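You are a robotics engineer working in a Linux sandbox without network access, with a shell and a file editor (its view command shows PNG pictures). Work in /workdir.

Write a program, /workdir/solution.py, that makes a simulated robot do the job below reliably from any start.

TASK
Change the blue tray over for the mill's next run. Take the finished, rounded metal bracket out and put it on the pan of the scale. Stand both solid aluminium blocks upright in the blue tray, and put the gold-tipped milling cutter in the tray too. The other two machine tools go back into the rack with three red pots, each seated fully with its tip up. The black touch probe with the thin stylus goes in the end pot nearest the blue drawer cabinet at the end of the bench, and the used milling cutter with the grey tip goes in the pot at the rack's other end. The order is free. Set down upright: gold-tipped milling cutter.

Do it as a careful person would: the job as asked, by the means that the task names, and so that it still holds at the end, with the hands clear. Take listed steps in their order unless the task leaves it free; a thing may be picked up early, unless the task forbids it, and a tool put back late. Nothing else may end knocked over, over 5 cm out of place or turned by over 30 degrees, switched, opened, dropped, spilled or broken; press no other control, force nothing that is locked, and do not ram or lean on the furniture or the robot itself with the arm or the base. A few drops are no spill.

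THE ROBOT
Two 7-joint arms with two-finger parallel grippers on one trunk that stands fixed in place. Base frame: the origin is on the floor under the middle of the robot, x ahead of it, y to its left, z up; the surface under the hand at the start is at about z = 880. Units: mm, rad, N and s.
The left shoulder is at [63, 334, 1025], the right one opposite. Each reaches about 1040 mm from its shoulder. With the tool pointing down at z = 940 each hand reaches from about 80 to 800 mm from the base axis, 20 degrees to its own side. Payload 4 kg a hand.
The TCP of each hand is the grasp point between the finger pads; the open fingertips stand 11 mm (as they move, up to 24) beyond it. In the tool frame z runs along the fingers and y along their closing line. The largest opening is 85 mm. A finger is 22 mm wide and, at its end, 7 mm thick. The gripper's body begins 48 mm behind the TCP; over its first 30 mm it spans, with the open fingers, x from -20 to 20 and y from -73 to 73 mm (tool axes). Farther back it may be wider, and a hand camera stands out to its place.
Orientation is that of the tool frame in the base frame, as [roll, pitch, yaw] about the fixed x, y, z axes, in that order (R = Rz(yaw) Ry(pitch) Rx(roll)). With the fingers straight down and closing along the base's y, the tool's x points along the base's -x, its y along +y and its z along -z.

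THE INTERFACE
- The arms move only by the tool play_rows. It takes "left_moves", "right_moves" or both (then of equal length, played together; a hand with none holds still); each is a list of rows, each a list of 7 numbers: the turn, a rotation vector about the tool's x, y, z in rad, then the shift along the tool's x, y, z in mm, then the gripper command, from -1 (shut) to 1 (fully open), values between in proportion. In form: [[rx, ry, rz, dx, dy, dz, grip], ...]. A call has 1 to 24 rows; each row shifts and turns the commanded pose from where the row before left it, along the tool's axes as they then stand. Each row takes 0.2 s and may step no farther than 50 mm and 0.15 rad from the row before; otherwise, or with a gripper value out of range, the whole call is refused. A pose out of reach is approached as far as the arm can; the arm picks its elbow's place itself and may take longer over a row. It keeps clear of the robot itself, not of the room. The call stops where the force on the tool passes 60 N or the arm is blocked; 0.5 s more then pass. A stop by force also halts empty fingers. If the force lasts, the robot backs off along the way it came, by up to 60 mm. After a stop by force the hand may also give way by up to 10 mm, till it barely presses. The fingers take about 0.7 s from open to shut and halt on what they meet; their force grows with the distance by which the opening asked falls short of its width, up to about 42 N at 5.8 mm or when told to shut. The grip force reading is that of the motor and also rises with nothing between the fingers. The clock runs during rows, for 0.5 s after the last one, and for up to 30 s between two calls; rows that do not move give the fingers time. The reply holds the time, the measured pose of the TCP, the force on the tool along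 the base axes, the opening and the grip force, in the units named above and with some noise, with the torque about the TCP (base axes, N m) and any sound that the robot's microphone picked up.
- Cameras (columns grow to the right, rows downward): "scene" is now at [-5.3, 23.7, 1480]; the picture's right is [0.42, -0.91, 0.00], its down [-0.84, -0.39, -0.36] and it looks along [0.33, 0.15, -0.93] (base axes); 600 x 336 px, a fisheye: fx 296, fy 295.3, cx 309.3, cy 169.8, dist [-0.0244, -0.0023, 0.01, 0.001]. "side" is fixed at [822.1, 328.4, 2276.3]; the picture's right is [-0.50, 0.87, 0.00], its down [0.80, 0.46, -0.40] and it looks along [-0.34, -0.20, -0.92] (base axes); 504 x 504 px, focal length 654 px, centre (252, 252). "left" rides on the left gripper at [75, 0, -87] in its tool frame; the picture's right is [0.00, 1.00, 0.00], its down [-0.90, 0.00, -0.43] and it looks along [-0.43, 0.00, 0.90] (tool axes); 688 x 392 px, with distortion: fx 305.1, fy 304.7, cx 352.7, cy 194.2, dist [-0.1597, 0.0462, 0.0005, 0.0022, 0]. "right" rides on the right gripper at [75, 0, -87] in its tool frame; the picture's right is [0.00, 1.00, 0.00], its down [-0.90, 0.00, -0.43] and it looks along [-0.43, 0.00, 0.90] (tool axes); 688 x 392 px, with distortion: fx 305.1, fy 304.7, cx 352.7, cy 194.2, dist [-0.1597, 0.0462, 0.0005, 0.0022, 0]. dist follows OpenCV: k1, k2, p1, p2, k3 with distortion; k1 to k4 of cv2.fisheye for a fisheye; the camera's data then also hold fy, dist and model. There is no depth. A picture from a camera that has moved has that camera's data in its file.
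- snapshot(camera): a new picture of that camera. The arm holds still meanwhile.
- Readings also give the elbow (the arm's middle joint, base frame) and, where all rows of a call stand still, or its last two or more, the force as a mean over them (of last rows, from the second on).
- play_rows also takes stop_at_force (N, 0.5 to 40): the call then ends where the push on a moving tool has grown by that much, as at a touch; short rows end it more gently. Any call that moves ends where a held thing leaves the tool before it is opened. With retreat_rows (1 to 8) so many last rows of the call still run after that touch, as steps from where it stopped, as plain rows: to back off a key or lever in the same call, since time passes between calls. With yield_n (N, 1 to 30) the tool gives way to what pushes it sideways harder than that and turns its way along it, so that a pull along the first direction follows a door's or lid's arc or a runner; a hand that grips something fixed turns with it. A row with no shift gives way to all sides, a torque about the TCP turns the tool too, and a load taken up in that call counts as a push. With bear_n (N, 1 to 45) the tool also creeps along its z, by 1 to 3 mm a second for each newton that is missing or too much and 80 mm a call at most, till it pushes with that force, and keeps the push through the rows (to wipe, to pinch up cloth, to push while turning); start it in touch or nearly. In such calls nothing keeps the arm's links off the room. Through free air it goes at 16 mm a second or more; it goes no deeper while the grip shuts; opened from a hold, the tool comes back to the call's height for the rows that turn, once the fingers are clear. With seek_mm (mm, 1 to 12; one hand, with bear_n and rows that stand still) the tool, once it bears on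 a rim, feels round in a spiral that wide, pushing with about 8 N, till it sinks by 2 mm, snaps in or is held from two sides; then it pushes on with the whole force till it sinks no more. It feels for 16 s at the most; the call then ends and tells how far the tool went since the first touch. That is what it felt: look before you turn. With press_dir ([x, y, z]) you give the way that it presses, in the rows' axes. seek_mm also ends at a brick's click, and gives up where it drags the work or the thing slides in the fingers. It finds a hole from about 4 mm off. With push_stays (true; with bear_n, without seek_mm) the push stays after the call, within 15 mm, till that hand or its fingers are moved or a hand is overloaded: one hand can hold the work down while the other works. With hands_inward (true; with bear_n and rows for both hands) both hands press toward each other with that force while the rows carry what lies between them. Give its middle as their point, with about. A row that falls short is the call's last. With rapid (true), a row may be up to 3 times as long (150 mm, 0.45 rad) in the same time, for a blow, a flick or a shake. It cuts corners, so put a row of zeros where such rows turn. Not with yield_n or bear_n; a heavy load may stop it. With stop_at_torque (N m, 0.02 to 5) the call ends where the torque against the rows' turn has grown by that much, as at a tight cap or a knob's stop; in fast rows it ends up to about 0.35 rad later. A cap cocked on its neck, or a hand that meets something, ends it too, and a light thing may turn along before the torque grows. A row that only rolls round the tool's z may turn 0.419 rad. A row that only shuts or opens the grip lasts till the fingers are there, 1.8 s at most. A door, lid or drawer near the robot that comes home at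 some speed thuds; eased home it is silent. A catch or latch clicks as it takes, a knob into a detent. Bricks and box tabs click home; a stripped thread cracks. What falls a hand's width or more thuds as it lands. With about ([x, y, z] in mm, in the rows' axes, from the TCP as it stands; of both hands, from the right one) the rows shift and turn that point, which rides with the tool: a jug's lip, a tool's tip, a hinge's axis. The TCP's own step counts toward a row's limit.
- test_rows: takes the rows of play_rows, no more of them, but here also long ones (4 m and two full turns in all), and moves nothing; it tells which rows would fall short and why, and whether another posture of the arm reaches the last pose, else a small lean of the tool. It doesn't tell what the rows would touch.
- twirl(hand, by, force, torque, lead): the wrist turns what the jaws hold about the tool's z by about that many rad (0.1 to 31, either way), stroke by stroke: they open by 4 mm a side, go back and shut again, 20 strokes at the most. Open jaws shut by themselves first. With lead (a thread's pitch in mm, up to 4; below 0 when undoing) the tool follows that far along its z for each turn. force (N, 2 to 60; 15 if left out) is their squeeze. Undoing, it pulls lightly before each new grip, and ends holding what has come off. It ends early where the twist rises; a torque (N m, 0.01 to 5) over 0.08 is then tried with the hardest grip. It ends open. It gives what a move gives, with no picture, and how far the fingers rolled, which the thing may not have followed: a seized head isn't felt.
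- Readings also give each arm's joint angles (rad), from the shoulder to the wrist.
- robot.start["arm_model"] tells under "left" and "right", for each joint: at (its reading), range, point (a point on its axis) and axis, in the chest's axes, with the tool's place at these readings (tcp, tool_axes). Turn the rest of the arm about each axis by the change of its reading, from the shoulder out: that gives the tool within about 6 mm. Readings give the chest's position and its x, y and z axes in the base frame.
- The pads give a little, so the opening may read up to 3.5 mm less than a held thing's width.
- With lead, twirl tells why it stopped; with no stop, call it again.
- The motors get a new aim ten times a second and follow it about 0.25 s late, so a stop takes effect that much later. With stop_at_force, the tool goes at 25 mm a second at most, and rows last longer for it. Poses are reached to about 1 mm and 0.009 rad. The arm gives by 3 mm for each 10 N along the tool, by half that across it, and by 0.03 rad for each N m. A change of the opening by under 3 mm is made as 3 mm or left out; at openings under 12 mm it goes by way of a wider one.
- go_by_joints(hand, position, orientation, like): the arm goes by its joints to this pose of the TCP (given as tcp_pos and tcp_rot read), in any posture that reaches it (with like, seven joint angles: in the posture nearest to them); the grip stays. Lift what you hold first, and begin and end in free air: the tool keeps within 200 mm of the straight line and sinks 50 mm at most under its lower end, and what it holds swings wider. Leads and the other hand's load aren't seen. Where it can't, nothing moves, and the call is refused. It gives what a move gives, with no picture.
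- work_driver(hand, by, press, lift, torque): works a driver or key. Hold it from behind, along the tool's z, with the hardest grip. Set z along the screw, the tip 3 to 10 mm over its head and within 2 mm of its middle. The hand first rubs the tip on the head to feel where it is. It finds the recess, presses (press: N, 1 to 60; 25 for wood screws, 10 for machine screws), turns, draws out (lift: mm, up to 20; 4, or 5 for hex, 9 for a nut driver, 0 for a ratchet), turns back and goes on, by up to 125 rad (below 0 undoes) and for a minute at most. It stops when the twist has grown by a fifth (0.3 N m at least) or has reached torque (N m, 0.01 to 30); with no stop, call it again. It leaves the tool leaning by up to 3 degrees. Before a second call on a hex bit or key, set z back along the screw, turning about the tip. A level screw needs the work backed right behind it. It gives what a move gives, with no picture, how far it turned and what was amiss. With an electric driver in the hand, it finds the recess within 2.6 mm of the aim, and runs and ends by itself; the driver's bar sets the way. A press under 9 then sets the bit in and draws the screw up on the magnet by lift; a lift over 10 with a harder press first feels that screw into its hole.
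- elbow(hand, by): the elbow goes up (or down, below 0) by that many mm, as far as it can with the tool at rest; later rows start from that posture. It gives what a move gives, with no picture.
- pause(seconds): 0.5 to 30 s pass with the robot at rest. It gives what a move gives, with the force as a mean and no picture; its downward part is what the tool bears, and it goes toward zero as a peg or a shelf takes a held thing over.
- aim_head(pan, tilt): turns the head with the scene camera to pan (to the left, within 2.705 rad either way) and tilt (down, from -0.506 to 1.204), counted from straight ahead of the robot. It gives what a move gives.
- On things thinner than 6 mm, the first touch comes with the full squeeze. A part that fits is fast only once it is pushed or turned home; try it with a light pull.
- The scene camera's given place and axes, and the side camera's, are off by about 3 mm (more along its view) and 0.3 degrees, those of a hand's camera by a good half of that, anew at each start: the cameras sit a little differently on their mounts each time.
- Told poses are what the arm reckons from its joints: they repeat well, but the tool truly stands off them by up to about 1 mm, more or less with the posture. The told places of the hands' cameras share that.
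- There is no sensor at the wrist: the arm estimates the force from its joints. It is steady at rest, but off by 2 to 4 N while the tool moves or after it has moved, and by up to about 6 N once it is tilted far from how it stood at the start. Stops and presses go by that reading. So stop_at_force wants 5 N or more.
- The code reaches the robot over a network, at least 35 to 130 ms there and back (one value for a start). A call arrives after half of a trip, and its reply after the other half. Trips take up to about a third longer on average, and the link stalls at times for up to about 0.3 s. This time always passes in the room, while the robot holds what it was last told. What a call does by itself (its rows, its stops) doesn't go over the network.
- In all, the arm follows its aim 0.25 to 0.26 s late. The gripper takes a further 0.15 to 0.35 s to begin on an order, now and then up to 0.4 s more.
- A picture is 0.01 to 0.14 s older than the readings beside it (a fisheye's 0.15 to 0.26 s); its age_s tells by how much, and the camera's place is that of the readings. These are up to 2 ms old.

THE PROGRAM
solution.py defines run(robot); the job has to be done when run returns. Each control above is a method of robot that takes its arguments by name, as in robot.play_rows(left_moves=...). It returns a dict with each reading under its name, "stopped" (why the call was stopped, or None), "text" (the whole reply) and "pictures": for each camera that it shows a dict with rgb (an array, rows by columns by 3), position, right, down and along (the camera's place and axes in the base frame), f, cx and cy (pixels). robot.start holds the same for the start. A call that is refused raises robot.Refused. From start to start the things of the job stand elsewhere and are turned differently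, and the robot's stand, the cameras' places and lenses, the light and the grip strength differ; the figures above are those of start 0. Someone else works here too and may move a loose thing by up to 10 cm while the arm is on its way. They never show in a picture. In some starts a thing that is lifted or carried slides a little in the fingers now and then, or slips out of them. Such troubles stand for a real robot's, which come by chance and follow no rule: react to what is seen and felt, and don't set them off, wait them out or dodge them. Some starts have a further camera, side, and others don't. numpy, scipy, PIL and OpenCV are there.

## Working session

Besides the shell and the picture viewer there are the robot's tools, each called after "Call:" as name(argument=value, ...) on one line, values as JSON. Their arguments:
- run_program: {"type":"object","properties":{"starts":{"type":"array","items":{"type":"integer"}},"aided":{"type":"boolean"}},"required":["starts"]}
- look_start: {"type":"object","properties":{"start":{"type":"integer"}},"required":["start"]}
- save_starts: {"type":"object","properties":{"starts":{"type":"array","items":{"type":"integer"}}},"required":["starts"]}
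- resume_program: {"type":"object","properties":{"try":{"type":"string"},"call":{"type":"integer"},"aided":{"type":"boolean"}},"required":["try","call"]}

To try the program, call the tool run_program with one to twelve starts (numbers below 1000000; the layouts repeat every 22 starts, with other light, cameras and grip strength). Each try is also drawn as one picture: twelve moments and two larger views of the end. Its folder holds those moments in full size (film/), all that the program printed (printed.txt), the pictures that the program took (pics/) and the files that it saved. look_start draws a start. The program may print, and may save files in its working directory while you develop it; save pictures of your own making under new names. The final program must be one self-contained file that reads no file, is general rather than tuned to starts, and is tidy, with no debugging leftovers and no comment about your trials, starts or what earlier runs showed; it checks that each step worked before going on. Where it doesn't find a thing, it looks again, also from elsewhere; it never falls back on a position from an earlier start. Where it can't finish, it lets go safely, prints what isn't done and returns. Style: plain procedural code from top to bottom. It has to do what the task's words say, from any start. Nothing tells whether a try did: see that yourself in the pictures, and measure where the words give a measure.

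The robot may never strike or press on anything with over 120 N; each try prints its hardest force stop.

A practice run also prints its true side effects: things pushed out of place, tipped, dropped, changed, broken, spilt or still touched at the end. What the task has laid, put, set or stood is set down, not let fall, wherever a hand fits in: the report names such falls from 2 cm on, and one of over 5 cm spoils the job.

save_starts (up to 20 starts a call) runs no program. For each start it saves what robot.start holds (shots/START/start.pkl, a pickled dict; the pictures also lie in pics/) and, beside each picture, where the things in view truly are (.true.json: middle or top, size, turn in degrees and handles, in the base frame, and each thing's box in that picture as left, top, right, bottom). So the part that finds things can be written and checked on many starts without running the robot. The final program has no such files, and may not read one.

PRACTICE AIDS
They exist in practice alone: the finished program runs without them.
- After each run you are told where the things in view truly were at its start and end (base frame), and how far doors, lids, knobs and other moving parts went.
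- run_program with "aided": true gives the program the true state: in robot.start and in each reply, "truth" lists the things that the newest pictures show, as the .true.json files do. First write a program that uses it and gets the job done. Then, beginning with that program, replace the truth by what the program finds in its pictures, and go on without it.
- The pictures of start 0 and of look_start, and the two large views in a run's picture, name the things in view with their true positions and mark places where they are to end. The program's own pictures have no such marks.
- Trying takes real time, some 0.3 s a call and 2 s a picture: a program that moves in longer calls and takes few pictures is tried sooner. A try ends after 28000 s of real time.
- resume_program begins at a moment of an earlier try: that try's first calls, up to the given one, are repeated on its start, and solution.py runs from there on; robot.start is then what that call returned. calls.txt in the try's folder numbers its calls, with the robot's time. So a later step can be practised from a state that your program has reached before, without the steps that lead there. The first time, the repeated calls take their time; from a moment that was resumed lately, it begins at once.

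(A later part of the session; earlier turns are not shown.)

```bash
cd /workdir && cat dev/p2b_choose.py dev/p4_move.py
```

```text
# ---------------------------------------------------------------- choosing what to move, and where

def obstacles(hand, without=None):
    other = HANDS[hand == "left"]
    things = [thing for name, thing in world.items() if name != without]
    return np.vstack([solids_of(things), HEAD_MAST, clutter_beside(world.values()),
                      arm_solids(arms[other], posture_of(other))])


def local_to(host, points):
    return (points[..., :2] - host["xy"]) @ turn_z(host["yaw"])[:2, :2]


def is_home(name):
    if name not in world or not stands(world[name]):
        return False
    thing = world[name]
    host, z, spots = HOMES[thing["kind"]]
    if host not in world or abs(thing["z"] - z) > 7:
        return False
    if host == "rack":
        return np.linalg.norm(local_to(world[host], thing["xy"]) - spots[0][:2]) < (7.5 if thing["close"] else 13)
    return bool((np.abs(local_to(world[host], skin(thing))) < (PAN_HALF if host == "scale" else TRAY_HALF)).all())


def make_goal(thing, period, cost):
    """The thing as it is to end, turned from there by any multiple of the period."""
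    return dict(thing, period=period, cost=cost)


def has_room(name, goal):
    """Whether the thing would keep clear of the other loose things at the goal."""
    others = [world[other] for other in ORDER if other in world and other != name]
    return all(min(distance(skin(goal), solids_of([other])).min(),
                   distance(skin(other), solids_of([goal])).min()) > 8 for other in others)


def home_goals(name):
    kind = world[name]["kind"]
    host, z, spots = HOMES[kind]
    if host not in world:
        return []
    goals = [make_goal(make_thing(kind, *spot_on(world[host], u, v), z, world[host]["yaw"] + np.pi / 2),
                       np.pi if kind == "block" else np.pi / 6, cost) for u, v, cost in spots]
    if kind == "block" and not any(is_home(block) for block in BLOCKS):
        for goal in goals:
            goal["cost"] += 10 * (goal["xy"][1] > world[host]["xy"][1])
    return [goal for goal in goals if has_room(name, goal)]


def bench_goals(name):
    """Free spots on the bench among rack, tray and scale, well apart, those that both arms reach best first."""
    kind, hosts = world[name]["kind"], np.array([world[host]["xy"] for host in world if host not in ORDER])
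    low, high = hosts.min(0), hosts.max(0)
    spots = np.mgrid[low[0]:high[0] + 50:15, low[1] - 100:high[1] + 50:15].reshape(2, -1).T
    solids = solids_of([thing for other, thing in world.items() if other != name])
    half, period = np.max([part[2:4] for part in BULK[kind]], 0), np.pi / 6 if kind in TOOLS else np.pi
    footprint, options, goals = np.mgrid[-1:1:9j, -1:1:5j].reshape(2, -1).T * half, [], []
    for yaw in np.arange(0, period, np.pi / 4):
        covered = spots[:, None] + footprint @ turn_z(yaw)[:2, :2].T
        room = np.min([flat_distance(covered, solid).min(1) for solid in solids], 0)
        free = (room > 12) & (support_at(spots) == BENCH) & (covered[..., 0].min(1) > low[0] - 55)
        costs = np.linalg.norm(spots - [400, 0], axis=1) / 25 + np.maximum(45 - room, 0) / 3
        options += [make_goal(make_thing(kind, *xy, BENCH, yaw), period, cost)
                    for xy, cost in zip(spots[free], costs[free])]
    for option in sorted(options, key=lambda option: option["cost"]):
        if all(goal["yaw"] != option["yaw"] or np.linalg.norm(goal["xy"] - option["xy"]) > 60 for goal in goals):
            goals.append(option)
    return goals[:20]


def best_transfer(name, thing, goals):
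    """The best way for either arm to take the thing to one of the goals, or None."""
    plans = {hand: plan_transfer(arms[hand], thing, goals, obstacles(hand, name), setbacks[hand]) for hand in HANDS}
    plans = [dict(plan, name=name, hand=hand) for hand, plan in plans.items() if plan]
    return max(plans, key=lambda plan: plan["merit"], default=None)


def best_homing(name):
    return best_transfer(name, world[name], home_goals(name))


def best_relay(name):
    """A transfer to a spot on the bench from which the thing can be taken home, or None."""
    relays = []
    for goal in bench_goals(name) if stands(world[name]) else []:
        onward = best_transfer(name, goal, home_goals(name))
        first = onward and best_transfer(name, world[name], [dict(goal, cost=0)])
        if first:
            relays.append(dict(first, merit=min(first["merit"], onward["merit"]) - 12))
        if len(relays) == 3:
            break
    return max(relays, key=lambda plan: plan["merit"], default=None)


def choose_transfer(names):
    """The first of the things that can go home with room to spare, or else the best of the other ways."""
    plans = []
    for way in (best_homing, best_relay):
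        for name in names:
            plan = way(name) if home_goals(name) else None
            plans += [plan] if plan else []
            if plan and plan["merit"] > FAIR_MERIT:
                return plan
    return max(plans, key=lambda plan: plan["merit"], default=None)


def support_at(xy):
    """The height at which a thing would stand at each of these places."""
    z = np.full(xy.shape[:-1], BENCH)
    if "scale" in world:
        z[(np.abs(local_to(world["scale"], xy)) < PAN_HALF).all(-1)] = PAN
    if "tray" in world:
        z[(np.abs(local_to(world["tray"], xy)) < TRAY_HALF).all(-1)] = TRAY_FLOOR
    if "rack" in world:
        z[(np.abs(local_to(world["rack"], xy)) < (POT_PITCH + 30, 30)).all(-1)] = POT_FLOOR
    return z


def stood(thing):
    return make_thing(thing["kind"], *thing["xy"], support_at(thing["xy"][None])[0], thing["yaw"])


# ---------------------------------------------------------------- moving

def command(control, **arguments):
    now.update(control(**arguments))
    return now["stopped"]


def pose_of(hand):
    return np.array(now[hand + "_tcp_pos"], float), Rotation.from_euler("xyz", now[hand + "_tcp_rot"]).as_matrix()


def posture_of(hand):
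    return np.array(now[hand + "_joint angles"], float)


def glide(robot, hand, place, tool=None, step=30.0, **stops):
    """Go straight to the pose, easing in and out. Gives the reason if the move was stopped."""
    start, axes = pose_of(hand)
    shift = place - start
    turn = np.zeros(3) if tool is None else Rotation.from_matrix(axes.T @ tool).as_rotvec()
    length = max(np.linalg.norm(shift) / step, np.linalg.norm(turn) / 0.12, 1.0)
    calls = int(np.ceil(length / 20))
    count = int(np.ceil(length / calls)) + (0 if stops or length < 1.5 else 2)
    weights = np.minimum(np.minimum(np.arange(1, count + 1), np.arange(count, 0, -1)), 1 if stops else 3)
    weights = weights / weights.sum() / calls
    for _ in range(calls):
        rows = []
        for weight in weights:
            rows.append([*(weight * turn).tolist(), *(weight * shift @ axes).tolist(), grip_order[hand]])
            axes = axes @ Rotation.from_rotvec(weight * turn).as_matrix()
        if command(robot.play_rows, **{hand + "_moves": rows}, **stops):
            return now["stopped"]
    return None


def set_opening(robot, hand, opening):
    order = float(np.clip(opening / 42.5 - 1, -1, 1))
    if order != grip_order[hand]:
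        grip_order[hand] = order
        command(robot.play_rows, **{hand + "_moves": [[0, 0, 0, 0, 0, 0, order]] * 3})


def go_by_joints(robot, hand, end, solids):
    """Take the empty hand to the posture on a clear path, in pieces short enough to stay near a straight line."""
    arm = arms[hand]
    path = plan_joint_path(arm, posture_of(hand), end, solids)
    if path is None:
        return False
    for a, b in zip(path, path[1:]):
        pieces = int(np.ceil(np.abs(b - a)[:6].max() / 0.7))
        postures = np.linspace(a, b, max(pieces, 1) + 1)[1:]
        for posture, place, tool in zip(postures, *frames(arm, postures)[2:]):
            try:
                if command(robot.go_by_joints, hand=hand, position=place.tolist(), like=posture.tolist(),
                           orientation=Rotation.from_matrix(tool).as_euler("xyz").tolist()):
                    return False
            except robot.Refused as refusal:
                print("A move was refused:", refusal)
                return False
    return True


def rest_posture(hand):
    side = 1 if hand == "left" else -1
    return postures_for(arms[hand], np.array([[110.0, side * 600, 1230]]), hand_axes(side * 1.4)[None], (0,))[1][0]


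def park(robot):
    """Take each hand to its side of the robot, out of the head camera's view of the bench."""
    for hand in HANDS:
        if np.abs(posture_of(hand) - rest_posture(hand)).max() > 0.1:
            go_by_joints(robot, hand, rest_posture(hand), obstacles(hand))
```

```bash
cd /workdir && cat dev/p5_job.py
```

```text
def margin_of_move(hand, place, tool, name):
    (start, axes), thing = pose_of(hand), world[name]
    turn = Rotation.from_matrix(tool @ axes.T).as_rotvec()
    return sweep(arms[hand], posture_of(hand)[None], start[None], axes[None], place - start, turn, 6,
                 obstacles(hand, name), room_for_fingers(thing), solids_of([thing]))[1][0]


def move_load(robot, hand, name, pose, **how):
    """Bring the held thing to the pose, and keep its entry in the world up to date. True if it got there."""
    place, tool = pose_of(hand)
    offset, axes = (world[name]["pose"][:3] - place) @ tool, tool.T @ axes_of(world[name]["pose"])
    tool = axes_of(pose) @ axes.T
    stopped = glide(robot, hand, pose[:3] - tool @ offset, tool, **how)
    place, tool = pose_of(hand)
    world[name] = make_thing(world[name]["kind"], *(place + tool @ offset),
                             *Rotation.from_matrix(tool @ axes).as_euler("ZYX"))
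    st(hand, 'move')  # DEV
    holds(hand, name) or log('   !! lost', name, world[name]['pose'])  # DEV
    return not stopped and holds(hand, name)


def holds(hand, name):
    return abs(now[hand + "_gripper_width"] - WIDTH[world[name]["kind"]]) < 6


# ---------------------------------------------------------------- the steps of a transfer

def shift_between(before, after):
    return np.linalg.norm(skin(before) - skin(after), axis=1).max()


def fingers_round(robot, hand, name, place, tool):
    """Go the last stretch to the thing, minding any touch, and see that it is still there."""
    aimed = world[name]
    set_opening(robot, hand, 85 if stands(aimed) else 53)
    touched = glide(robot, hand, place, tool, step=5, stop_at_force=10) or glide(robot, hand, place, tool)
    st(hand, 'down')  # DEV
    if not stands(aimed):
        return np.linalg.norm(pose_of(hand)[0] - place) < 6
    seen = not touched and look_closely(robot, hand, name, reach=0)
    return seen and shift_between(aimed, world[name]) < (5 if name in TOOLS else 9)


def reach_for(robot, plan):
    """Bring the open fingers round the thing, after measuring it from close by."""
    name, hand, planned = plan["name"], plan["hand"], world[plan["name"]]
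    if not go_by_joints(robot, hand, plan["start"], obstacles(hand)):
        return False
    for _ in range(3 if stands(planned) else 1):
        if not look_closely(robot, hand, name) or shift_between(planned, world[name]) > 25:
            return False
        place, tool = (part[plan["grip"]] for part in grips_on(world[name])[:2])
        above = place - STANDOFF * tool[:, 2]
        if glide(robot, hand, above, tool) or margin_of_move(hand, place, tool, name) < (0 if stands(planned) else -4):
            return False
        if fingers_round(robot, hand, name, place, tool):
            return True
        glide(robot, hand, above, tool, step=15)
        set_opening(robot, hand, 85)
    return False


def plan_carry(hand, name, goals):
    place, tool = pose_of(hand)
    carry = goals and best_carry(arms[hand], posture_of(hand)[None], place[None], tool[None], np.zeros(1),
                                 world[name], goals, obstacles(hand, name), least=0)
    return carry["route"] if carry else None


def carry(robot, hand, name, route):
    """Lift the thing and take it along the route till it hangs over the goal."""
    poses = waypoints(world[name], route[None])[0, 1:4]
    return all(move_load(robot, hand, name, pose, step=step) for pose, step in zip(poses, (15, 30, 30)))


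def at_height(pose, z):
    return np.r_[pose[:2], z, pose[3:]]


def lower_by_touch(robot, hand, name, end):
    """Lower the thing till something bears it. Gives how far it then is above the pose where it is to end."""
    for _ in range(3):
        before = world[name]["z"]
        move_load(robot, hand, name, at_height(end, end[2] - 25), step=2.5, stop_at_force=7)
        if world[name]["z"] < end[2] + 3 or before - world[name]["z"] < 2 or not holds(hand, name):
            break
    return world[name]["z"] - end[2]


def feel_for_pot(robot, hand, name):
    """Let the tool, which bears on the rim of its pot, find the hole."""
    place, tool = pose_of(hand)
    command(robot.play_rows, **{hand + "_moves": [[0, 0, 0, 0, 0, 0, grip_order[hand]]] * 3},
            bear_n=10, seek_mm=6, press_dir=(-UP @ tool).tolist())
    st(hand, 'seek')  # DEV
    pose = world[name]["pose"]
    world[name] = make_thing(world[name]["kind"], *(pose[:3] + pose_of(hand)[0] - place), *pose[3:])


def set_down(robot, hand, name, end):
    """Set down the thing, which hangs over its goal. Where it meets something too soon it is lifted again."""
    into_pot, hanging = end[2] == POT_FLOOR, world[name]["z"]
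    if name in TOOLS:
        across = pose_of(hand)[1][:, 1]
        end = np.r_[end[:3], np.arctan2(across[0], -across[1]), 0, 0]
        world[name] = make_thing(name, *world[name]["pose"][:3], end[3])
    near = at_height(end, min(hanging, (POT_RIM if into_pot else end[2]) + 20))
    for attempt in range(3):
        if name in TOOLS and pose_of(hand)[1][2, 0] > -0.1:
            look_at_load(robot, hand, name)
        for _ in range(2):
            move_load(robot, hand, name, near, step=5, stop_at_force=15)
        if not holds(hand, name):
            return False
        short = lower_by_touch(robot, hand, name, end)
        if short > 20 and into_pot and attempt and holds(hand, name):
            feel_for_pot(robot, hand, name)
            short = lower_by_touch(robot, hand, name, np.r_[world[name]["xy"], end[2:]])
        if short < (10 if into_pot else 40) or not holds(hand, name):
            return holds(hand, name)
        move_load(robot, hand, name, np.r_[world[name]["xy"], hanging, end[3:]], step=10)
    return False


def deliver(robot, hand, name, route):
    """Carry the thing along the route and set it down at the end, following the tray if that has been moved."""
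    for _ in range(3):
        if route is None or not carry(robot, hand, name, route):
            return False
        if route[5] == TRAY_FLOOR:
            before = world["tray"]
            relocate(look(robot, "scene"), "tray")
            if world["tray"] is not before:
                log('   !! tray moved')  # DEV
                route = plan_carry(hand, name, home_goals(name))
                continue
        return set_down(robot, hand, name, route[3:9])
    return False


def put_aside(robot, hand, name, more_goals=()):
    """Stand the held thing on the open bench; failing that, lower it where it is."""
    route = plan_carry(hand, name, [*bench_goals(name), *more_goals])
    if not deliver(robot, hand, name, route) and holds(hand, name):
        lower_by_touch(robot, hand, name, at_height(world[name]["pose"], BENCH))


def let_go(robot, hand, name):
    """Open the fingers, draw the hand back along them, and see where the thing is."""
    set_opening(robot, hand, WIDTH[world[name]["kind"]] + (RELEASE if stands(world[name]) else 11))
    st(hand, 'open')  # DEV
    place, tool = pose_of(hand)
    glide(robot, hand, place - STANDOFF * tool[:, 2], step=20)
    set_opening(robot, hand, 85)
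    if stands(world[name]):
        world[name] = stood(world[name])
    look_closely(robot, hand, name)


def transfer(robot, plan):
    """Move one thing as planned. What cannot be delivered is put aside, or back where it was."""
    name, hand, end = plan["name"], plan["hand"], plan["route"][3:9]
    host, home_level, _ = HOMES[kind_of(name)]
    before = world[host]
    if end[2] == POT_FLOOR:
        if not (go_by_joints(robot, hand, plan["end"], obstacles(hand)) and look_closely(robot, hand, host)):
            return
    if not reach_for(robot, plan):
        return
    if end[2] == home_level:
        end[:2] = spot_on(world[host], *local_to(before, end))
    set_opening(robot, hand, 0)
    st(hand, 'shut')  # DEV
    start, route = world[name], plan_carry(hand, name, [make_goal(make_thing(kind_of(name), *end), 2 * np.pi, 0)])
    if route is not None and holds(hand, name) and not deliver(robot, hand, name, route) and holds(hand, name):
        put_aside(robot, hand, name, [make_goal(start, 2 * np.pi, 30)])
    let_go(robot, hand, name)


def stand_up(robot, plan):
    """Lift a fallen tool by its neck, so that it swings nearly upright, and stand it on the bench."""
    name, hand = plan["name"], plan["hand"]
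    if not reach_for(robot, plan):
        return
    set_opening(robot, hand, 0)
    st(hand, 'shut')  # DEV
    place = pose_of(hand)[0]
    if holds(hand, name):
        glide(robot, hand, place + HOIST * UP, step=10)
        st(hand, 'hoist')  # DEV
    if holds(hand, name):
        look_at_swing(robot, hand, name, place)
        put_aside(robot, hand, name)
    let_go(robot, hand, name)


def next_transfer():
    """The gold cutter stands in the way of the hand in the tray, so it goes there after the other things."""
    left = [name for name in ORDER if name in world and not is_home(name)]
    first = [name for name in left if name != "gold" or not {"bracket", *BLOCKS} & set(left)]
    return choose_transfer(first) or choose_transfer([name for name in left if name not in first])


def run(robot):
    now.update(robot.start)
    arms.update({hand: make_arm(robot.start, hand) for hand in HANDS})
    find_scale(robot)
    park(robot)
    find_cabinet(robot)
    command(robot.aim_head, pan=0.1, tilt=0.9)
    park(robot)
    discover(look(robot, "scene"), "scale")
    seen = survey(robot)
    for _ in range(MOST_TRANSFERS):
        plan = next_transfer()
        if not plan:
            break
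        log('==', plan['name'], plan['hand'], 'lean', GRIPS[world[plan['name']]['kind']][plan['grip'] // (12 if plan['name'] in TOOLS else 2)][0] if stands(world[plan['name']]) else [int(i) for i in np.unravel_index(plan['grip'], (4, 5, 2))], plan['route'], 'merit %.0f' % plan['merit'])  # DEV
        name, before = plan["name"], world[plan["name"]]
        (transfer if stands(before) else stand_up)(robot, plan)
        seen = survey(robot, *seen)
        if name in world and np.linalg.norm(world[name]["xy"] - before["xy"]) < 20:
            setbacks[plan["hand"]].append(frames(arms[plan["hand"]], plan["start"][None])[2][0])
    left = [name for name in ORDER if not is_home(name)]
    print("Not done: " + ", ".join(left) if left else "The tray is changed over.")
```

```bash
cd /workdir && cat dev/p3a_looks.py dev/p3b_see.py
```

```text
# ---------------------------------------------------------------- what the things look like

EDGE, GREY, BLUE, RED, GOLD, DARK, STEEL_BLUE = 0, 2, 3, 4, 5, 6, 7


def marks(points, look, weight, tangents=UP, normals=0.0):
    """Marks on a thing, a row each: point, edge direction, normal if it shows only as an outline, look, weight."""
    rows = np.zeros((len(points), 11))
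    rows[:, :3], rows[:, 3:6], rows[:, 6:9], rows[:, 9], rows[:, 10] = points, tangents, normals, look, weight
    rows[:, 10] /= len(points)
    return rows


def lines(corners, weight, count=6):
    """Edges that join the corners."""
    corners, shares = np.array(corners, float), (np.arange(count)[:, None] + 0.5) / count
    sides = np.diff(corners, axis=0)
    points = corners[:-1, None] + shares * sides[:, None]
    return marks(points.reshape(-1, 3), EDGE, weight, np.repeat(sides, count, 0))


def frame(hx, hy, z, weight, count=6, x=0.0):
    return lines([(x + u * hx, v * hy, z) for u, v in ((1, 1), (-1, 1), (-1, -1), (1, -1), (1, 1))], weight, count)


def sheet(xs, ys, zs, look, weight):
    return marks(grid(xs, ys, zs), look, weight)


def spokes(count):
    return turn_z(np.arange(count) * 2 * np.pi / count)[..., 0]


def ring(radius, z, look, weight, count=24, x=0.0):
    return marks(radius * spokes(count) + [x, 0, z], look, weight, np.cross(UP, spokes(count)))


def flank(radius, low, top, weight):
    """The outline of an upright cylinder."""
    normals, heights = np.tile(spokes(24), (4, 1)), np.repeat(np.linspace(low, top, 4), 24)
    return marks(radius * normals + np.outer(heights, UP), EDGE, 12 * weight, UP, normals)


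def curve(middle, out, weight):
    """An edge that bends round the middle, through the points that lie so far out from it."""
    return marks(middle + out, EDGE, weight, np.cross(np.cross(out[0], out[1]), out))


HOLDER_LOOKS = [ring(20, 95, EDGE, 1.5, 32), ring(31.5, 53, EDGE, 2, 32), ring(31.5, 32, EDGE, 0.3),
                flank(21, 66, 90, 0.3), ring(26.5, 57, GREY, 0.9, 12)]
CUTTER_LOOKS = HOLDER_LOOKS + [ring(6.5, 142, EDGE, 0.6, 16), flank(7, 102, 136, 1.3), ring(14, 95, GREY, 0.7, 12),
                               ring(14, 95, DARK, -0.4, 12)]
LOOKS = {kind: np.vstack(parts) for kind, parts in {
    "gold": CUTTER_LOOKS + [sheet([0], [0], (106, 118, 130, 141), GOLD, 1.2), sheet([0], [0], (106, 141), DARK, -0.5)],
    "used": CUTTER_LOOKS + [sheet([0], [0], (104, 112, 126, 141), GOLD, -1), sheet([0], [0], (106, 120), DARK, 0.5)],
    "probe": HOLDER_LOOKS + [ring(16, 120, EDGE, 1.5), flank(16, 99, 116, 1.5), ring(16, 96, EDGE, 0.5),
                             ring(16, 107, DARK, 1.2, 8), ring(10, 120, DARK, 0.3, 8), ring(26, 118, DARK, -0.3, 12),
                             ring(3, 153, EDGE, 0.4, 8)],
    "block": [frame(64.5, 34.5, 100, 4.8, 8), frame(65, 35, 0, 1.3),
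              *(lines([(x, y, 0), (x, y, 100)], 0.3, 4) for x in (-65, 65) for y in (-35, 35)),
              sheet((-55, -20, 20, 55), (-26, 0, 26), [100], GREY, 1.6),
              sheet((-40, 0, 40), (-46, 46), [100], GREY, -0.5), sheet((-76, 76), (-20, 20), [100], GREY, -0.6)],
    "bracket": [frame(63.5, 33.5, 22, 2.6, 8),
                *(curve((x, 0, 22), 30 * spokes(24)[2:11, [2, 0, 1]], 0.6) for x in (-60, 60)),
                *(curve((41, y, 78), 7 * spokes(10)[:, [0, 2, 1]], 0.7) for y in (-8, 8)),
                *(lines([(-40.5, y, 52), (27, y, 89)], 0.7, 8) for y in (-8, 8)),
                *(lines([(27, y, 89), (34, y, 96), (48, y, 96), (59, y, 84)], 0.2, 2) for y in (-8, 8)),
                lines([(-40.5, -8, 52), (-40.5, 8, 52)], 0.2, 3), lines([(27, -8, 89), (27, 8, 89)], 0.5, 3),
                sheet((-50, -20, 10, 40), (-13, 13), [49], GREY, 2),
                marks([(-25, 0, 60), (-5, 0, 71), (15, 0, 82), (41, 0, 97)], GREY, 0.7)],
    "tray": [frame(154.5, 104.5, 60, 2.4, 10), frame(147, 96.5, 60, 1.8, 10), frame(144, 93, 6, 1.2),
             sheet((-150.5, 150.5), (-80, -27, 27, 80), [60], BLUE, 1),
             sheet((-130, -65, 0, 65, 130), (-100.5, 100.5), [60], BLUE, 1.5),
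             sheet((-175, 175), (-80, 0, 80), [0], BLUE, -0.6), sheet((-110, 0, 110), (-125, 125), [0], BLUE, -1.5)],
    "rack": [frame(189.5, 49.5, 10, 2.4, 8),
             *(ring(radius, z, look, weight, x=x) for x in (-POT_PITCH, 0, POT_PITCH) for radius, z, look, weight
               in ((36.5, 45, EDGE, 0.5), (24.5, 45, EDGE, 0.8), (30.5, 45, RED, 0.9), (36.5, 28, RED, 0.3)))],
    "scale": [frame(113, 154, 104.5, 6, 10), frame(18, 88, 419, 1, x=-140),
              lines([(-160, 88, 412), (-160, 88, 318), (-160, -88, 318), (-160, -88, 412)], 0.8),
              sheet((-95, 0, 95), (-135, -45, 45, 135), [105], GREY, 1.5),
              sheet([-160], (-65, 0, 65), (335, 395), GREY, 0.6), sheet((-80, 0, 80), [-200], [0], GREY, -0.3)],
}.items()}

# A held tool is seen along its axis from close by: its body and its tip show as plain circles.
CUTTER_BODY = np.vstack([ring(20, 95, EDGE, 3, 48), ring(31.5, 53, EDGE, 1, 48), ring(17, 95, DARK, -0.5),
                         ring(23, 95, DARK, 0.2)])
CUTTER_TIP = np.vstack([ring(6, 142, EDGE, 1, 48), ring(6.8, 142, EDGE, 0.5, 48)])
PROBE_BODY = np.vstack([ring(16, 120, EDGE, 3, 48), ring(20, 95, EDGE, 2, 48), ring(31.5, 53, EDGE, 1, 48),
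                        ring(14.5, 120, DARK, 0.5)])
PROBE_TIP = np.vstack([ring(3, 153, EDGE, 1, 32), ring(2, 153, RED, 1, 12)])
BODY_LOOKS = {"gold": CUTTER_BODY, "used": CUTTER_BODY, "probe": PROBE_BODY}
TIP_LOOKS = {"gold": CUTTER_TIP, "used": CUTTER_TIP, "probe": PROBE_TIP}
SWUNG_LOOKS = {kind: np.vstack([BODY_LOOKS[kind], TIP_LOOKS[kind]]) for kind in TOOLS}

# A fallen tool is seen from its side.
HOLDER_SIDE = [ring(22.5, 0, EDGE, 1), flank(22.5, 3, 20, 0.4), ring(31.5, 31.5, EDGE, 0.4), flank(31.5, 34, 52, 0.5),
               ring(31.5, 36, DARK, -0.5, 12), ring(31.5, 40.5, EDGE, 1.2), ring(31.5, 43, DARK, 1),
               ring(31.5, 45.3, EDGE, 0.8), ring(31.5, 50, DARK, -0.3, 12), ring(31.5, 54.5, EDGE, 1),
               flank(20, 81, 93, 0.6), ring(20, 95.4, EDGE, 1.5)]
CUTTER_SIDE = HOLDER_SIDE + [flank(6.5, 101, 138, 1.2), ring(6.5, 142, EDGE, 0.3, 12)]
FALLEN_LOOKS = {kind: np.vstack(parts) for kind, parts in {
    "gold": CUTTER_SIDE + [sheet([0], [0], (106, 116, 126, 136), GOLD, 1.1)],
    "used": CUTTER_SIDE + [sheet([0], [0], (106, 116, 126, 136), GREY, 0.7), sheet([0], [0], (106, 126), DARK, 0.2)],
    "probe": HOLDER_SIDE + [flank(16, 99, 117, 1.8), ring(16, 120, EDGE, 1.5), ring(16, 108, DARK, 1.2, 12),
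                            sheet([0], [0], [153], RED, 0.7)],
}.items()}


# ---------------------------------------------------------------- fitting things to a picture

def soft(values, edge, width):
    return np.clip((values - edge) / width, -1, 1)


def colour_cast(view, colours):
    """How far the wood of the bench top differs from its usual hue in a picture's logarithmic colours."""
    column, row = project(view, grid(range(260, 940, 20), range(-900, 900, 20), [BENCH]))
    inside = (column > 0) & (column < colours.shape[1] - 1) & (row > 0) & (row < colours.shape[0] - 1)
    hues = colours[row[inside].astype(int), column[inside].astype(int)]
    hues = hues - hues[:, 1:2] - WOOD
    hues = hues[(np.abs(hues) < 0.16).all(1)]
    return np.median(hues, 0) if len(hues) > 40 else np.zeros(3)


def make_view(picture):
    """The camera's data with maps of the picture: two for the direction of edges, then one for each colour."""
    axes = np.array([picture["right"], picture["down"], picture["along"]], float).T
    view = dict(picture, axes=axes, close=picture.get("model") != "fisheye", maps={}, looks=LOOKS)
    smooth = cv2.GaussianBlur(picture["rgb"].astype(np.float32), (0, 0), 0.7)
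    across, down = (cv2.Sobel(np.log(smooth + 40), -1, dx, 1 - dx) / 8 for dx in (1, 0))
    xx, yy, xy = (across ** 2).sum(2), (down ** 2).sum(2), (across * down).sum(2)
    strength = cv2.dilate(xx + yy, np.ones((5, 5))) + 0.03 ** 2
    colours = np.log(smooth + 8)
    red, green, blue = np.moveaxis(colours - colour_cast(view, colours), 2, 0)
    view["maps"][0] = np.dstack([
        (xx - yy) / strength, 2 * xy / strength, soft(-np.abs(red - blue), -0.24, 0.08), soft(blue - red, 0.35, 0.1),
        soft(red - green, 0.55, 0.1), soft(green - blue, 0.32, 0.2), soft(-smooth.max(2), -70, 20),
        np.minimum(np.minimum(soft(blue - red, 0.55, 0.1), soft(green - red, 0.28, 0.05)), soft(blue, 3.95, 0.1)),
    ]).astype(np.float32)
    return view


def blurred_maps(view, pixels):
    """The maps blurred by about so many pixels, with the edges kept at their strength."""
    level = int(np.clip(np.round(np.log2(pixels) + 1), 0, 4))
    if level not in view["maps"]:
        sigma = 2.0 ** (level - 1)
        view["maps"][level] = cv2.GaussianBlur(view["maps"][0], (0, 0), sigma)
        view["maps"][level][..., :2] *= np.hypot(1, sigma)
    return view["maps"][level]


def project(view, points):
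    """Columns and rows of the points in the picture; far outside it for those that the lens does not take in."""
    x, y, z = np.moveaxis((points - view["position"]) @ view["axes"], -1, 0).astype(np.float32)
    ahead = np.maximum(z, 1)
    x, y, k = x / ahead, y / ahead, view["dist"]
    square = x * x + y * y + 1e-12
    if not view["close"]:
        angle = np.arctan(np.sqrt(square))
        scale = np.polyval(np.float32([*k[3::-1], 1]), angle * angle) * angle / np.sqrt(square)
        x, y = x * scale, y * scale
    else:
        scale = np.where(square < 3.5, np.polyval(np.float32([k[4], k[1], k[0], 1]), np.minimum(square, 3.5)), 10)
        x, y = (x * scale + 2 * k[2] * x * y + k[3] * (square + 2 * x * x),
                y * scale + 2 * k[3] * x * y + k[2] * (square + 2 * y * y))
    return np.where(z > 1, view["f"] * x + view["cx"], -100), view["fy"] * y + view["cy"]


def hidden(points, eye, solids):
    """Whether the line from each point to the eye passes through one of the solids."""
    x, y, yaw, hx, hy, corner, low, top = solids.T
    turns, half = turn_z(yaw), np.c_[hx, hy, (top - low) / 2][:, None] - 0.8
    start = (points - np.c_[x, y, (low + top) / 2][:, None]) @ turns
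    way = (eye - points) @ turns + 1e-9
    near, far = (-half - start) / way, (half - start) / way
    enter, leave = np.maximum(np.minimum(near, far).max(2), 0), np.minimum(np.maximum(near, far).min(2), 1)
    nearest = np.clip(-(start * way)[..., :2].sum(2) / (way ** 2)[..., :2].sum(2), enter, leave)
    off_axis = np.linalg.norm((start + nearest[..., None] * way)[..., :2], axis=2)
    return ((enter < leave) & ((corner < hx)[:, None] | (off_axis < half[..., 0]))).any(0)


def expected_marks(view, kind, pose, blockers):
    """The marks that show at that pose, their weights for each map, and their share of all that face the camera."""
    rows, axes = view["looks"][kind], axes_of(pose)
    eye = (view["position"] - pose[:3]) @ axes
    sight = eye - rows[:, :3]
    rows = rows[np.abs((sight * rows[:, 6:9]).sum(1)) < np.sin(np.pi / 24) * np.linalg.norm(sight[:, :2], axis=1)]
    on_axis = ~rows[:, :2].any(1)
    rows = rows[on_axis | ~hidden(rows[:, :3], eye, solids_of([make_thing(kind, 0, 0, 0)]))]
    points, facing = rows[:, :3] @ axes.T + pose[:3], np.abs(rows[:, 10]).sum()
    column, row = project(view, points)
    ahead = project(view, points + rows[:, 3:6] @ axes.T / np.linalg.norm(rows[:, 3:6], axis=1, keepdims=True))
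    double = 2 * np.arctan2(ahead[0] - column, row - ahead[1])
    weights = np.eye(8)[rows[:, 9].astype(int)]
    weights[:, :2] = weights[:, :1] * np.c_[np.cos(double), np.sin(double)]
    height, width = view["rgb"].shape[:2]
    shows = (column > 2) & (column < width - 3) & (row > 2) & (row < height - 3)
    shows &= ~hidden(points, view["position"], blockers)
    seen = np.abs(rows[shows, 10]).sum()
    return rows[shows, :3], (weights * rows[:, 10:])[shows] / (0.75 * seen + 0.25 * facing), seen / facing


def agreement(view, kind, poses, blockers, coarseness):
    """How well the picture shows the thing at each of the poses, which lie near each other, and the share in view."""
    middle = poses.mean(0)
    points, weights, share = expected_marks(view, kind, middle, blockers)
    if not len(points):
        return np.full(len(poses), -1.0), 0.0
    column, row = project(view, points @ axes_of(poses).transpose(0, 2, 1) + poses[:, None, :3])
    far = np.linalg.norm(points.mean(0) + middle[:3] - view["position"])
    maps = blurred_maps(view, 0.5 * coarseness * view["f"] / far + 0.01)
    values = cv2.remap(maps, column.astype(np.float32), row.astype(np.float32), cv2.INTER_LINEAR)
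    return values.reshape(len(poses), -1) @ weights.ravel().astype(np.float32), share


def nudged(pose, moves):
    """The pose changed by each of the moves; they turn and tilt the thing about a point near its middle."""
    poses = pose + moves
    poses[:, :3] += (axes_of(pose) - axes_of(poses)) @ [0, 0, PIVOT]
    return poses


def refine(view, kind, pose, steps, blockers, coarseness):
    """Improve the pose by ever smaller multiples of the steps. Gives the thing, with its score and share in view."""
    moves = grid(*[(0, -1, 1)] * len(steps)) @ steps
    for size in (0.7, 0.5, 0.5, 0.3, 0.3, 0.2, 0.12, 0.12, 0.06, 0.03):
        poses = nudged(pose, size * moves)
        pose = poses[np.argmax(agreement(view, kind, poses, blockers, size * coarseness)[0])]
    score, share = agreement(view, kind, pose[None], blockers, 0)
    return dict(make_thing(kind, *pose), score=score[0], share=share, close=view["close"])


def best_fit(view, kind, groups, steps, blockers, coarseness, tries):
    """Refine the best poses of the most promising groups, and give the best of them."""
    scores = [agreement(view, kind, poses, blockers, coarseness)[0] for poses in groups]
    order = np.argsort([-score.max() for score in scores])[:tries]
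    fits = [refine(view, kind, groups[i][scores[i].argmax()], steps, blockers, coarseness) for i in order]
    return max(fits, key=lambda fit: fit["score"], default=dict(make_thing(kind, 0, 0, 0), score=-1.0, share=0.0))


def blockers_of(view, name):
    """Everything but that thing which may hide a part of it."""
    solids = [solids_of([thing for other, thing in world.items() if other != name])]
    for hand in HANDS:
        place, tool = pose_of(hand)
        balls = np.vstack([HAND_BALLS, finger_balls(now[hand + "_gripper_width"])])
        links, radii = link_balls(frames(arms[hand], posture_of(hand)[None])[0])
        balls = np.vstack([np.c_[balls[:, :3] @ tool.T + place, balls[:, 3]], np.c_[links[0], radii]])
        balls = balls[np.linalg.norm(balls[:, :3] - view["position"], axis=1) > balls[:, 3] + 25]
        solids.append([(x, y, 0, r, r, r, z - 0.8 * r, z + 0.8 * r) for x, y, z, r in balls])
    return np.vstack(solids)


def kind_of(name):
    return "block" if name in BLOCKS else name


def rested(view, fit):
    """The fit moved along the line of sight till it rests on its support, where that lies within its likely error."""
    points = skin(fit)
    lowest, sight = points[points[:, 2].argmin()], points.mean(0) - view["position"]
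    share = (support_at(lowest[None, :2])[0] - lowest[2]) / sight[2]
    pose = fit["pose"] + np.r_[share * sight, 0, 0, 0] * (abs(share) < 0.05)
    return dict(fit, pose=pose, xy=pose[:2], z=pose[2])


def search(view, name, middle, reach, yaw, turn, tilts=(0.0,), avoid=()):
    """The best fit of the thing within reach of the middle, turned by up to turn from yaw, with one of the tilts."""
    kind, fallen = kind_of(name), any(tilts)
    step = SEARCH_STEP[kind] * (0.7 if view["close"] else 1) * (1.3 if fallen else 1)
    size = PIVOT if fallen else np.hypot(*BULK[kind][0][2:4])
    count = 0 if kind in TOOLS and not fallen else np.ceil(turn * size / step / 1.6)
    yaws = yaw + np.arange(-count, count + 1) * turn / max(count, 1)
    across, along = np.ceil(np.broadcast_to(reach, 2) / step)
    cells = np.mgrid[-across:across + 1, -along:along + 1].reshape(2, -1).T
    taken = [world[other]["xy"] for other in ORDER if other in world and other != name and name in ORDER]
    for xy, radius in [*product(taken, [55]), *product(avoid, [25])]:
        cells = cells[np.linalg.norm(middle + step * cells - xy, axis=1) > radius]
    cells = cells[(np.abs(middle + step * cells - WORKSPACE[0]) <= WORKSPACE[1]).all(1)]
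    spots = middle + step * cells
    floors = support_at(spots) if name in ORDER else np.full(len(spots), BENCH)
    tiles = (cells + 6) // 12 @ [1, 100] + 1e4 * floors
    patches = [np.c_[spots, floors, np.zeros((len(spots), 3))][tiles == tile] for tile in np.unique(tiles)]
    stances = nudged(np.zeros(6), grid([0], [0], [0], yaws, tilts, [0]))
    stances[:, 2] -= [skin(make_thing(kind, *stance))[:, 2].min() for stance in stances]
    groups = [patch + stance for patch in patches for stance in stances]
    free = [0, 1, 2, 3, 4] if fallen else [0, 1] if kind in TOOLS else [0, 1, 3]
    steps, blockers = step * np.diag([1, 1, 1, 1 / size, 1.5 / size, 0])[free], blockers_of(view, name)
    if fallen and groups:
        return rested(view, best_fit(dict(view, looks=FALLEN_LOOKS), kind, groups, steps, blockers, 0.6 * step, 20))
    return best_fit(view, kind, groups, steps, blockers, step, 8)


def search_round(view, name, reach, turn):
    known = world[name]
    if stands(known):
        return search(view, name, known["xy"], reach, known["yaw"], turn)
    return search(view, name, middle_of(known), min(reach, 30), known["yaw"], turn, known["pose"][4] + [-0.1, 0, 0.1])


def changed_places(before, view, things):
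    """Places on the bench where the view differs most from an earlier one, other than behind the things."""
    old, new = (np.log(picture["rgb"].astype(np.float32) + 30) for picture in (before, view))
    change = np.abs(cv2.GaussianBlur(new - old - np.median(new - old, (0, 1)), (0, 0), 1.5)).max(2)
    spots = grid(range(130, 1100, 10), range(-850, 850, 10), [BENCH + 28])
    column, row = (part[None].astype(np.float32) for part in project(view, spots))
    changed = cv2.remap(change, column, row, cv2.INTER_LINEAR)[0] > 0.15
    spots = spots[changed]
    spots, places = spots[~hidden(spots, view["position"], solids_of(things) + [0, 0, 0, 6, 6, 6, 0, 6]), :2], []
    while len(spots) > 4 and len(places) < 3:
        near = np.linalg.norm(spots[:, None] - spots, axis=2) < 70
        densest = near[near.sum(1).argmax()]
        places.append(spots[densest].mean(0))
        spots = spots[np.linalg.norm(spots - places[-1], axis=1) > 90]
    return places


def believed(fit, allowance=0.0):
    return fit["score"] > (SURE[fit["kind"]] if stands(fit) else SURE_FALLEN) - allowance
```

```bash
cd /workdir && cat dev/p3c_find.py; cat dev/build.sh; cat /tmp/lg.sh; cat dev/p8_drop.py; ls /workdir; ls /workdir/tries 2>/dev/null | tail -20
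```

```text
# ---------------------------------------------------------------- finding things

def look(robot, camera):
    command(robot.snapshot, camera=camera)
    record(camera)  # DEV
    return make_view(now["pictures"][camera])


def discover(view, name):
    """Search the whole bench for the thing, and enter it in the world if it is there."""
    (middle, reach), yaw, turn = WORKSPACE, 0.0, 0.6 if name == "scale" else np.pi / 2
    if name in ORDER and {"scale", "tray", "rack"} <= set(world):
        hosts = np.array([world[host]["xy"] for host in ("scale", "tray", "rack")])
        low, high = hosts.min(0) - [80, 330], hosts.max(0) + [380, 180]
        middle, reach = (low + high) / 2, (high - low) / 2
    if name == "bracket":
        if name in world or "tray" not in world:
            return False
        middle, reach, turn = world["tray"]["xy"], STRAY, np.pi
    if name == "rack":
        if "cabinet" not in landmarks:
            return False
        yaw = np.arctan2(*(middle - landmarks["cabinet"])[::-1])
    fit = search(view, name, middle, reach, yaw, turn, avoid=[] if view["close"] else ruled_out[name])
    note('discover', name, fit)  # DEV
    if believed(fit):
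        world[name] = fit
    return believed(fit)


def relocate(view, name, reach=STRAY):
    """Bring the entry of a known thing up to date. False if the picture does not bear it out."""
    if name not in world:
        return False
    known = world[name]
    if not stands(known) and not view["close"]:
        return True
    near = far = search_round(view, name, 10, 0.06)
    if reach and (view["close"] or not believed(near, -0.08)):
        far = search_round(view, name, reach, np.pi if name == "bracket" and not view["close"] else 0.8)
    note('near', name, near); far is near or note('far', name, far)  # DEV
    if believed(far) and far["score"] > near["score"] + (0.03 if view["close"] else 0.12):
        world[name] = far
    elif not believed(near, 0.07 if reach else 0.12):
        return not view["close"] and known["close"] and near["share"] < 0.35
    elif view["close"] or np.linalg.norm(near["xy"] - known["xy"]) > (25 if name == "bracket" else 14):
        world[name] = near
    return True


def look_closely(robot, hand, name, reach=STRAY):
    """Measure the thing with a hand's camera, and the tray too if that shows well."""
    view = look(robot, hand)
    if "tray" in world and name != "tray":
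        tray = search_round(view, "tray", 10, 0.06)
        if believed(tray) and tray["share"] > 0.6:
            note('also', 'tray', tray)  # DEV
            world["tray"] = tray
    found = relocate(view, name, reach)
    world[name] = dict(world[name], doubted=not found)
    return found


def look_at_load(robot, hand, name):
    """Measure by a held tool's body how it has slid in the fingers, and then by its tip how it has tilted."""
    view, (ahead, aside, _) = look(robot, hand), turn_z(world[name]["yaw"]).T
    blockers, neck = blockers_of(view, name), BODY_LOOKS[name][0, 2]
    shifts = np.c_[[1.5 * ahead, 1.5 * aside, 2 * UP], np.zeros((3, 3))]
    groups = [world[name]["pose"] + grid(range(-7, 5), range(-2, 3), (z, z + 1)) @ shifts for z in range(-12, 3, 2)]
    body = best_fit(dict(view, looks=BODY_LOOKS), name, groups, shifts, blockers, 1.5, 3)
    note('load', name, body)  # DEV
    if body["score"] > 0.3:
        leans = np.array([[*-neck * ahead, 0, 1, 0], [*neck * aside, 0, 0, 1]])
        poses = body["pose"] + 0.008 * grid(range(-20, 21), range(-4, 5)) @ leans
        tip = best_fit(dict(view, looks=TIP_LOOKS), name, [poses], 0.008 * leans, blockers, 0.4, 1)
        note('tip', name, tip)  # DEV
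        tilt = tip["pose"][4] - body["pose"][4] if tip["score"] > 0.3 else 0.0
        world[name] = make_thing(name, *(body["pose"] + tilt * leans[0]))


def look_at_swing(robot, hand, name, gripped_at):
    """Measure how far a tool that was lifted by its neck has swung upright about the fingers' closing line."""
    view, (place, tool), pose = look(robot, hand), pose_of(hand), world[name]["pose"]
    angles = np.arange(-0.5, 1.0, 0.04)
    swings = Rotation.from_rotvec(np.outer(max(pose[4] - HANGING_TILT, 0) + angles, tool[:, 1]))
    turned = swings * Rotation.from_matrix(axes_of(pose))
    poses = np.c_[place + swings.apply(pose[:3] - gripped_at), turned.as_euler("ZYX")]
    shifts = np.c_[2 * tool.T, np.zeros((3, 3))]
    groups = [swung + grid(range(-4, 5), range(-1, 2), range(-4, 5)) @ shifts for swung in poses]
    fit = best_fit(dict(view, looks=SWUNG_LOOKS), name, groups, shifts, blockers_of(view, name), 2, 6)
    note('!! swing', name, fit)  # DEV
    world[name] = make_thing(name, *(fit["pose"] if fit["score"] > 0.25 else poses[np.abs(angles).argmin()]))


def hover_over(robot, xy):
    """Take a hand to where its camera looks down on that place. Gives the hand, or None if neither gets there."""
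    for hand in HANDS if xy[1] > 0 else HANDS[::-1]:
        arm, solids = arms[hand], obstacles(hand)
        heading = np.arctan2(*(xy - arm["shoulder"][:2])[::-1])
        tools = np.array([hand_axes(heading + turn, lean) for lean in (0.44, 0.1, 0.8, 1.1) for turn in (0, -0.8, 0.8)])
        numbers, postures = postures_for(arm, np.r_[xy, BENCH + 60] - tools @ FOCUS, tools, (0, -0.4, 0.4))
        if len(postures):
            room = np.minimum(clearance(arm, postures, solids), 1000 * (1 - strain(arm, postures, 0.0)))
            pick = np.argmax(np.minimum(room, 45) - numbers - 3 * np.abs(postures[:, [2, 4]]).sum(1))
            if room[pick] > 20 and go_by_joints(robot, hand, postures[pick], solids):
                return hand
    return None


def find_scale(robot):
    """Find the one tall thing near the arms before they move."""
    fits = []
    for pan in (0.6, -0.6, 0.9, 0.2):
        command(robot.aim_head, pan=pan, tilt=0.9)
        fits.append(search(look(robot, "scene"), "scale", *WORKSPACE, 0.0, 0.6))
        note('first', 'scale', fits[-1])  # DEV
        if believed(fits[-1]):
            break
    world["scale"] = max(fits, key=lambda fit: fit["score"])


def find_cabinet(robot):
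    """Turn each parked hand outward and look for the cabinet's blue beyond the bench's ends."""
    spots = np.mgrid[-200:1400:15, 1200:2400:15, BENCH:BENCH + 1].reshape(3, -1).T
    for bend in (1.25, 0.95, 1.5):
        sightings = []
        for hand, side in zip(HANDS, (1, -1)):
            if go_by_joints(robot, hand, rest_posture(hand) - bend * np.eye(7)[5], obstacles(hand)):
                view, beyond = look(robot, hand), spots * [1, side, 1]
                column, row = (part[None].astype(np.float32) for part in project(view, beyond))
                blue = cv2.remap(view["maps"][0], column, row, cv2.INTER_NEAREST)[0, :, STEEL_BLUE]
                sightings.append(beyond[blue > 0, :2])
        sightings.sort(key=len)
        log('cabinet', [(len(s), s.mean(0) if len(s) else 0) for s in sightings])  # DEV
        if sightings and len(sightings[-1]) > 100 + 2 * sum(map(len, sightings[:-1])):
            landmarks["cabinet"] = sightings[-1].mean(0)
            return


def needs_closer_look(name):
    """Whether the entry is in doubt, or rests on the head's camera though it is faint, counts as done or is the tray."""
    thing = world[name]
    if thing.get("doubted") or thing["close"] or name in FIXTURES:
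        return thing.get("doubted")
    return name == "tray" or is_home(name) or not believed(thing, -0.04)


def find_dropped(robot, name, places):
    """Look down on each of the places for a tool that stands, lies or leans there."""
    for xy in places:
        hand = name not in world and hover_over(robot, xy)
        if hand:
            view = look(robot, hand)
            for tilts in ([0.0], FALLEN_TILTS):
                fit = search(view, name, xy, 70, 0.0, np.pi, tilts)
                any(tilts) and note('!! fallen', name, fit)  # DEV
                if believed(fit) and fit["share"] > 0.5:
                    world[name] = fit
                    break
            park(robot)


def find_missing(robot):
    """Go over the bench with the hands' cameras for things that are not in the world."""
    for xy in LOOKOUTS:
        missing = [name for name in NAMES if name not in world and name not in given_up]
        missing and log('   !! missing', missing)  # DEV
        hand = missing and hover_over(robot, xy)
        if hand:
            view = look(robot, hand)
            for name in missing:
                discover(view, name)
            park(robot)
    given_up.update(set(NAMES) - set(world))


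def survey(robot, earlier_view=None, earlier_world=()):
    """Bring the world up to date with the head's camera, and with a hand's for whatever that leaves in doubt."""
    park(robot)
    view = look(robot, "scene")
    for name in NAMES:
        if not (relocate(view, name) or discover(view, name)) and name in world and name not in FIXTURES:
            world[name] = dict(world[name], doubted=True)
    for name in [name for name in NAMES if name in world and needs_closer_look(name)]:
        log('   closer look', name)  # DEV
        hand = hover_over(robot, middle_of(world[name]))
        if hand and not look_closely(robot, hand, name):
            ruled_out[name].append(world.pop(name)["xy"])
        park(robot)
    for name in TOOLS:
        if name in earlier_world and name not in world:
            places = changed_places(earlier_view, view, [*earlier_world.values(), *world.values()])
            find_dropped(robot, name, places + [ruled_out[name][-1], middle_of(earlier_world[name])])
    find_missing(robot)
    return view, dict(world)
cd /workdir/dev; cat p1_head.py p0_dev.py p2_plan.py p2b_choose.py p3a_looks.py p3b_see.py p4_move.py p3c_find.py p5_job.py p9_dev.py > ../solution.py; python3 -m py_compile ../solution.py
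# lg.sh run from to name
awk -v a=$2 -v b=$3 '$1>=a && $1<=b' /workdir/runs/$1/log.txt | grep -v ' also \|closer look\|!! stop\|^[0-9]* *pic .* scene' | awk -v n="$4" '!/ (near|far|discover) / || $0 ~ n' | grep -v ' near ' | sed 's/stopped in row \([0-9]*\) ([a-z]* hand): \(.\{22\}\).*/STOP\1 \2/; s/  */ /g; s/\[ /[/g' | cut -c1-150


true_carry, dropped = carry, set()
def carry(robot, hand, name, route):
    if name not in TOOLS or name in dropped or not stands(world[name]): return true_carry(robot, hand, name, route)
    dropped.add(name)
    rng = np.random.default_rng(int(world['tray']['xy'].sum() * 100) + len(dropped))
    _, lifted, corner, over, _ = waypoints(world[name], route[None])[0]
    move_load(robot, hand, name, lifted, step=15)
    s = rng.uniform(0.1, 2)
    if s > 1: move_load(robot, hand, name, corner)
    p = lifted + s * (corner - lifted) if s < 1 else corner + (s - 1) * (over - corner)
    a = lifted if s < 1 else corner
    d = (p - a)[:3]; d = d / np.linalg.norm(d)
    p[4] = -0.1; p[:3] -= 60 * d
    move_load(robot, hand, name, p)
    grip_order[hand] = 0.3
    command(robot.play_rows, **{hand + '_moves': [[0, 0, 0, *(25 * d @ pose_of(hand)[1]).tolist(), 0.3]] * 4})
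    log('   !! dropped', name, p[:3])
    return False
def note(what, name, fit):
    if fit['score'] == -1: return log('    ', what, name, 'nothing')
    t = [t for t in now['truth'] if name in TOOLS and t['name'].startswith({'used': 'used', 'probe': 'touch', 'gold': 'gold'}[name])]
    log('    ', what, name, 'score %.2f share %.2f' % (fit['score'], fit['share']), fit['pose'][[0, 1, 3, 4, 5]], *(['err', (fit['pose'][:3] + axes_of(fit['pose'])[:, 2] * t[0]['size'][2] / 2 - t[0]['centre']).round(), '%.2f' % (np.arccos(axes_of(fit['pose'])[2, 2]) - np.radians(t[0].get('tilt', 0)))] if t else []))
def next_transfer():
    return choose_transfer([n for n in ('used', 'probe') if n in world and not is_home(n)])
MOST_TRANSFERS = 8
__pycache__
dev
dev_v14
pics
runs
shots
solution.py
start0
```

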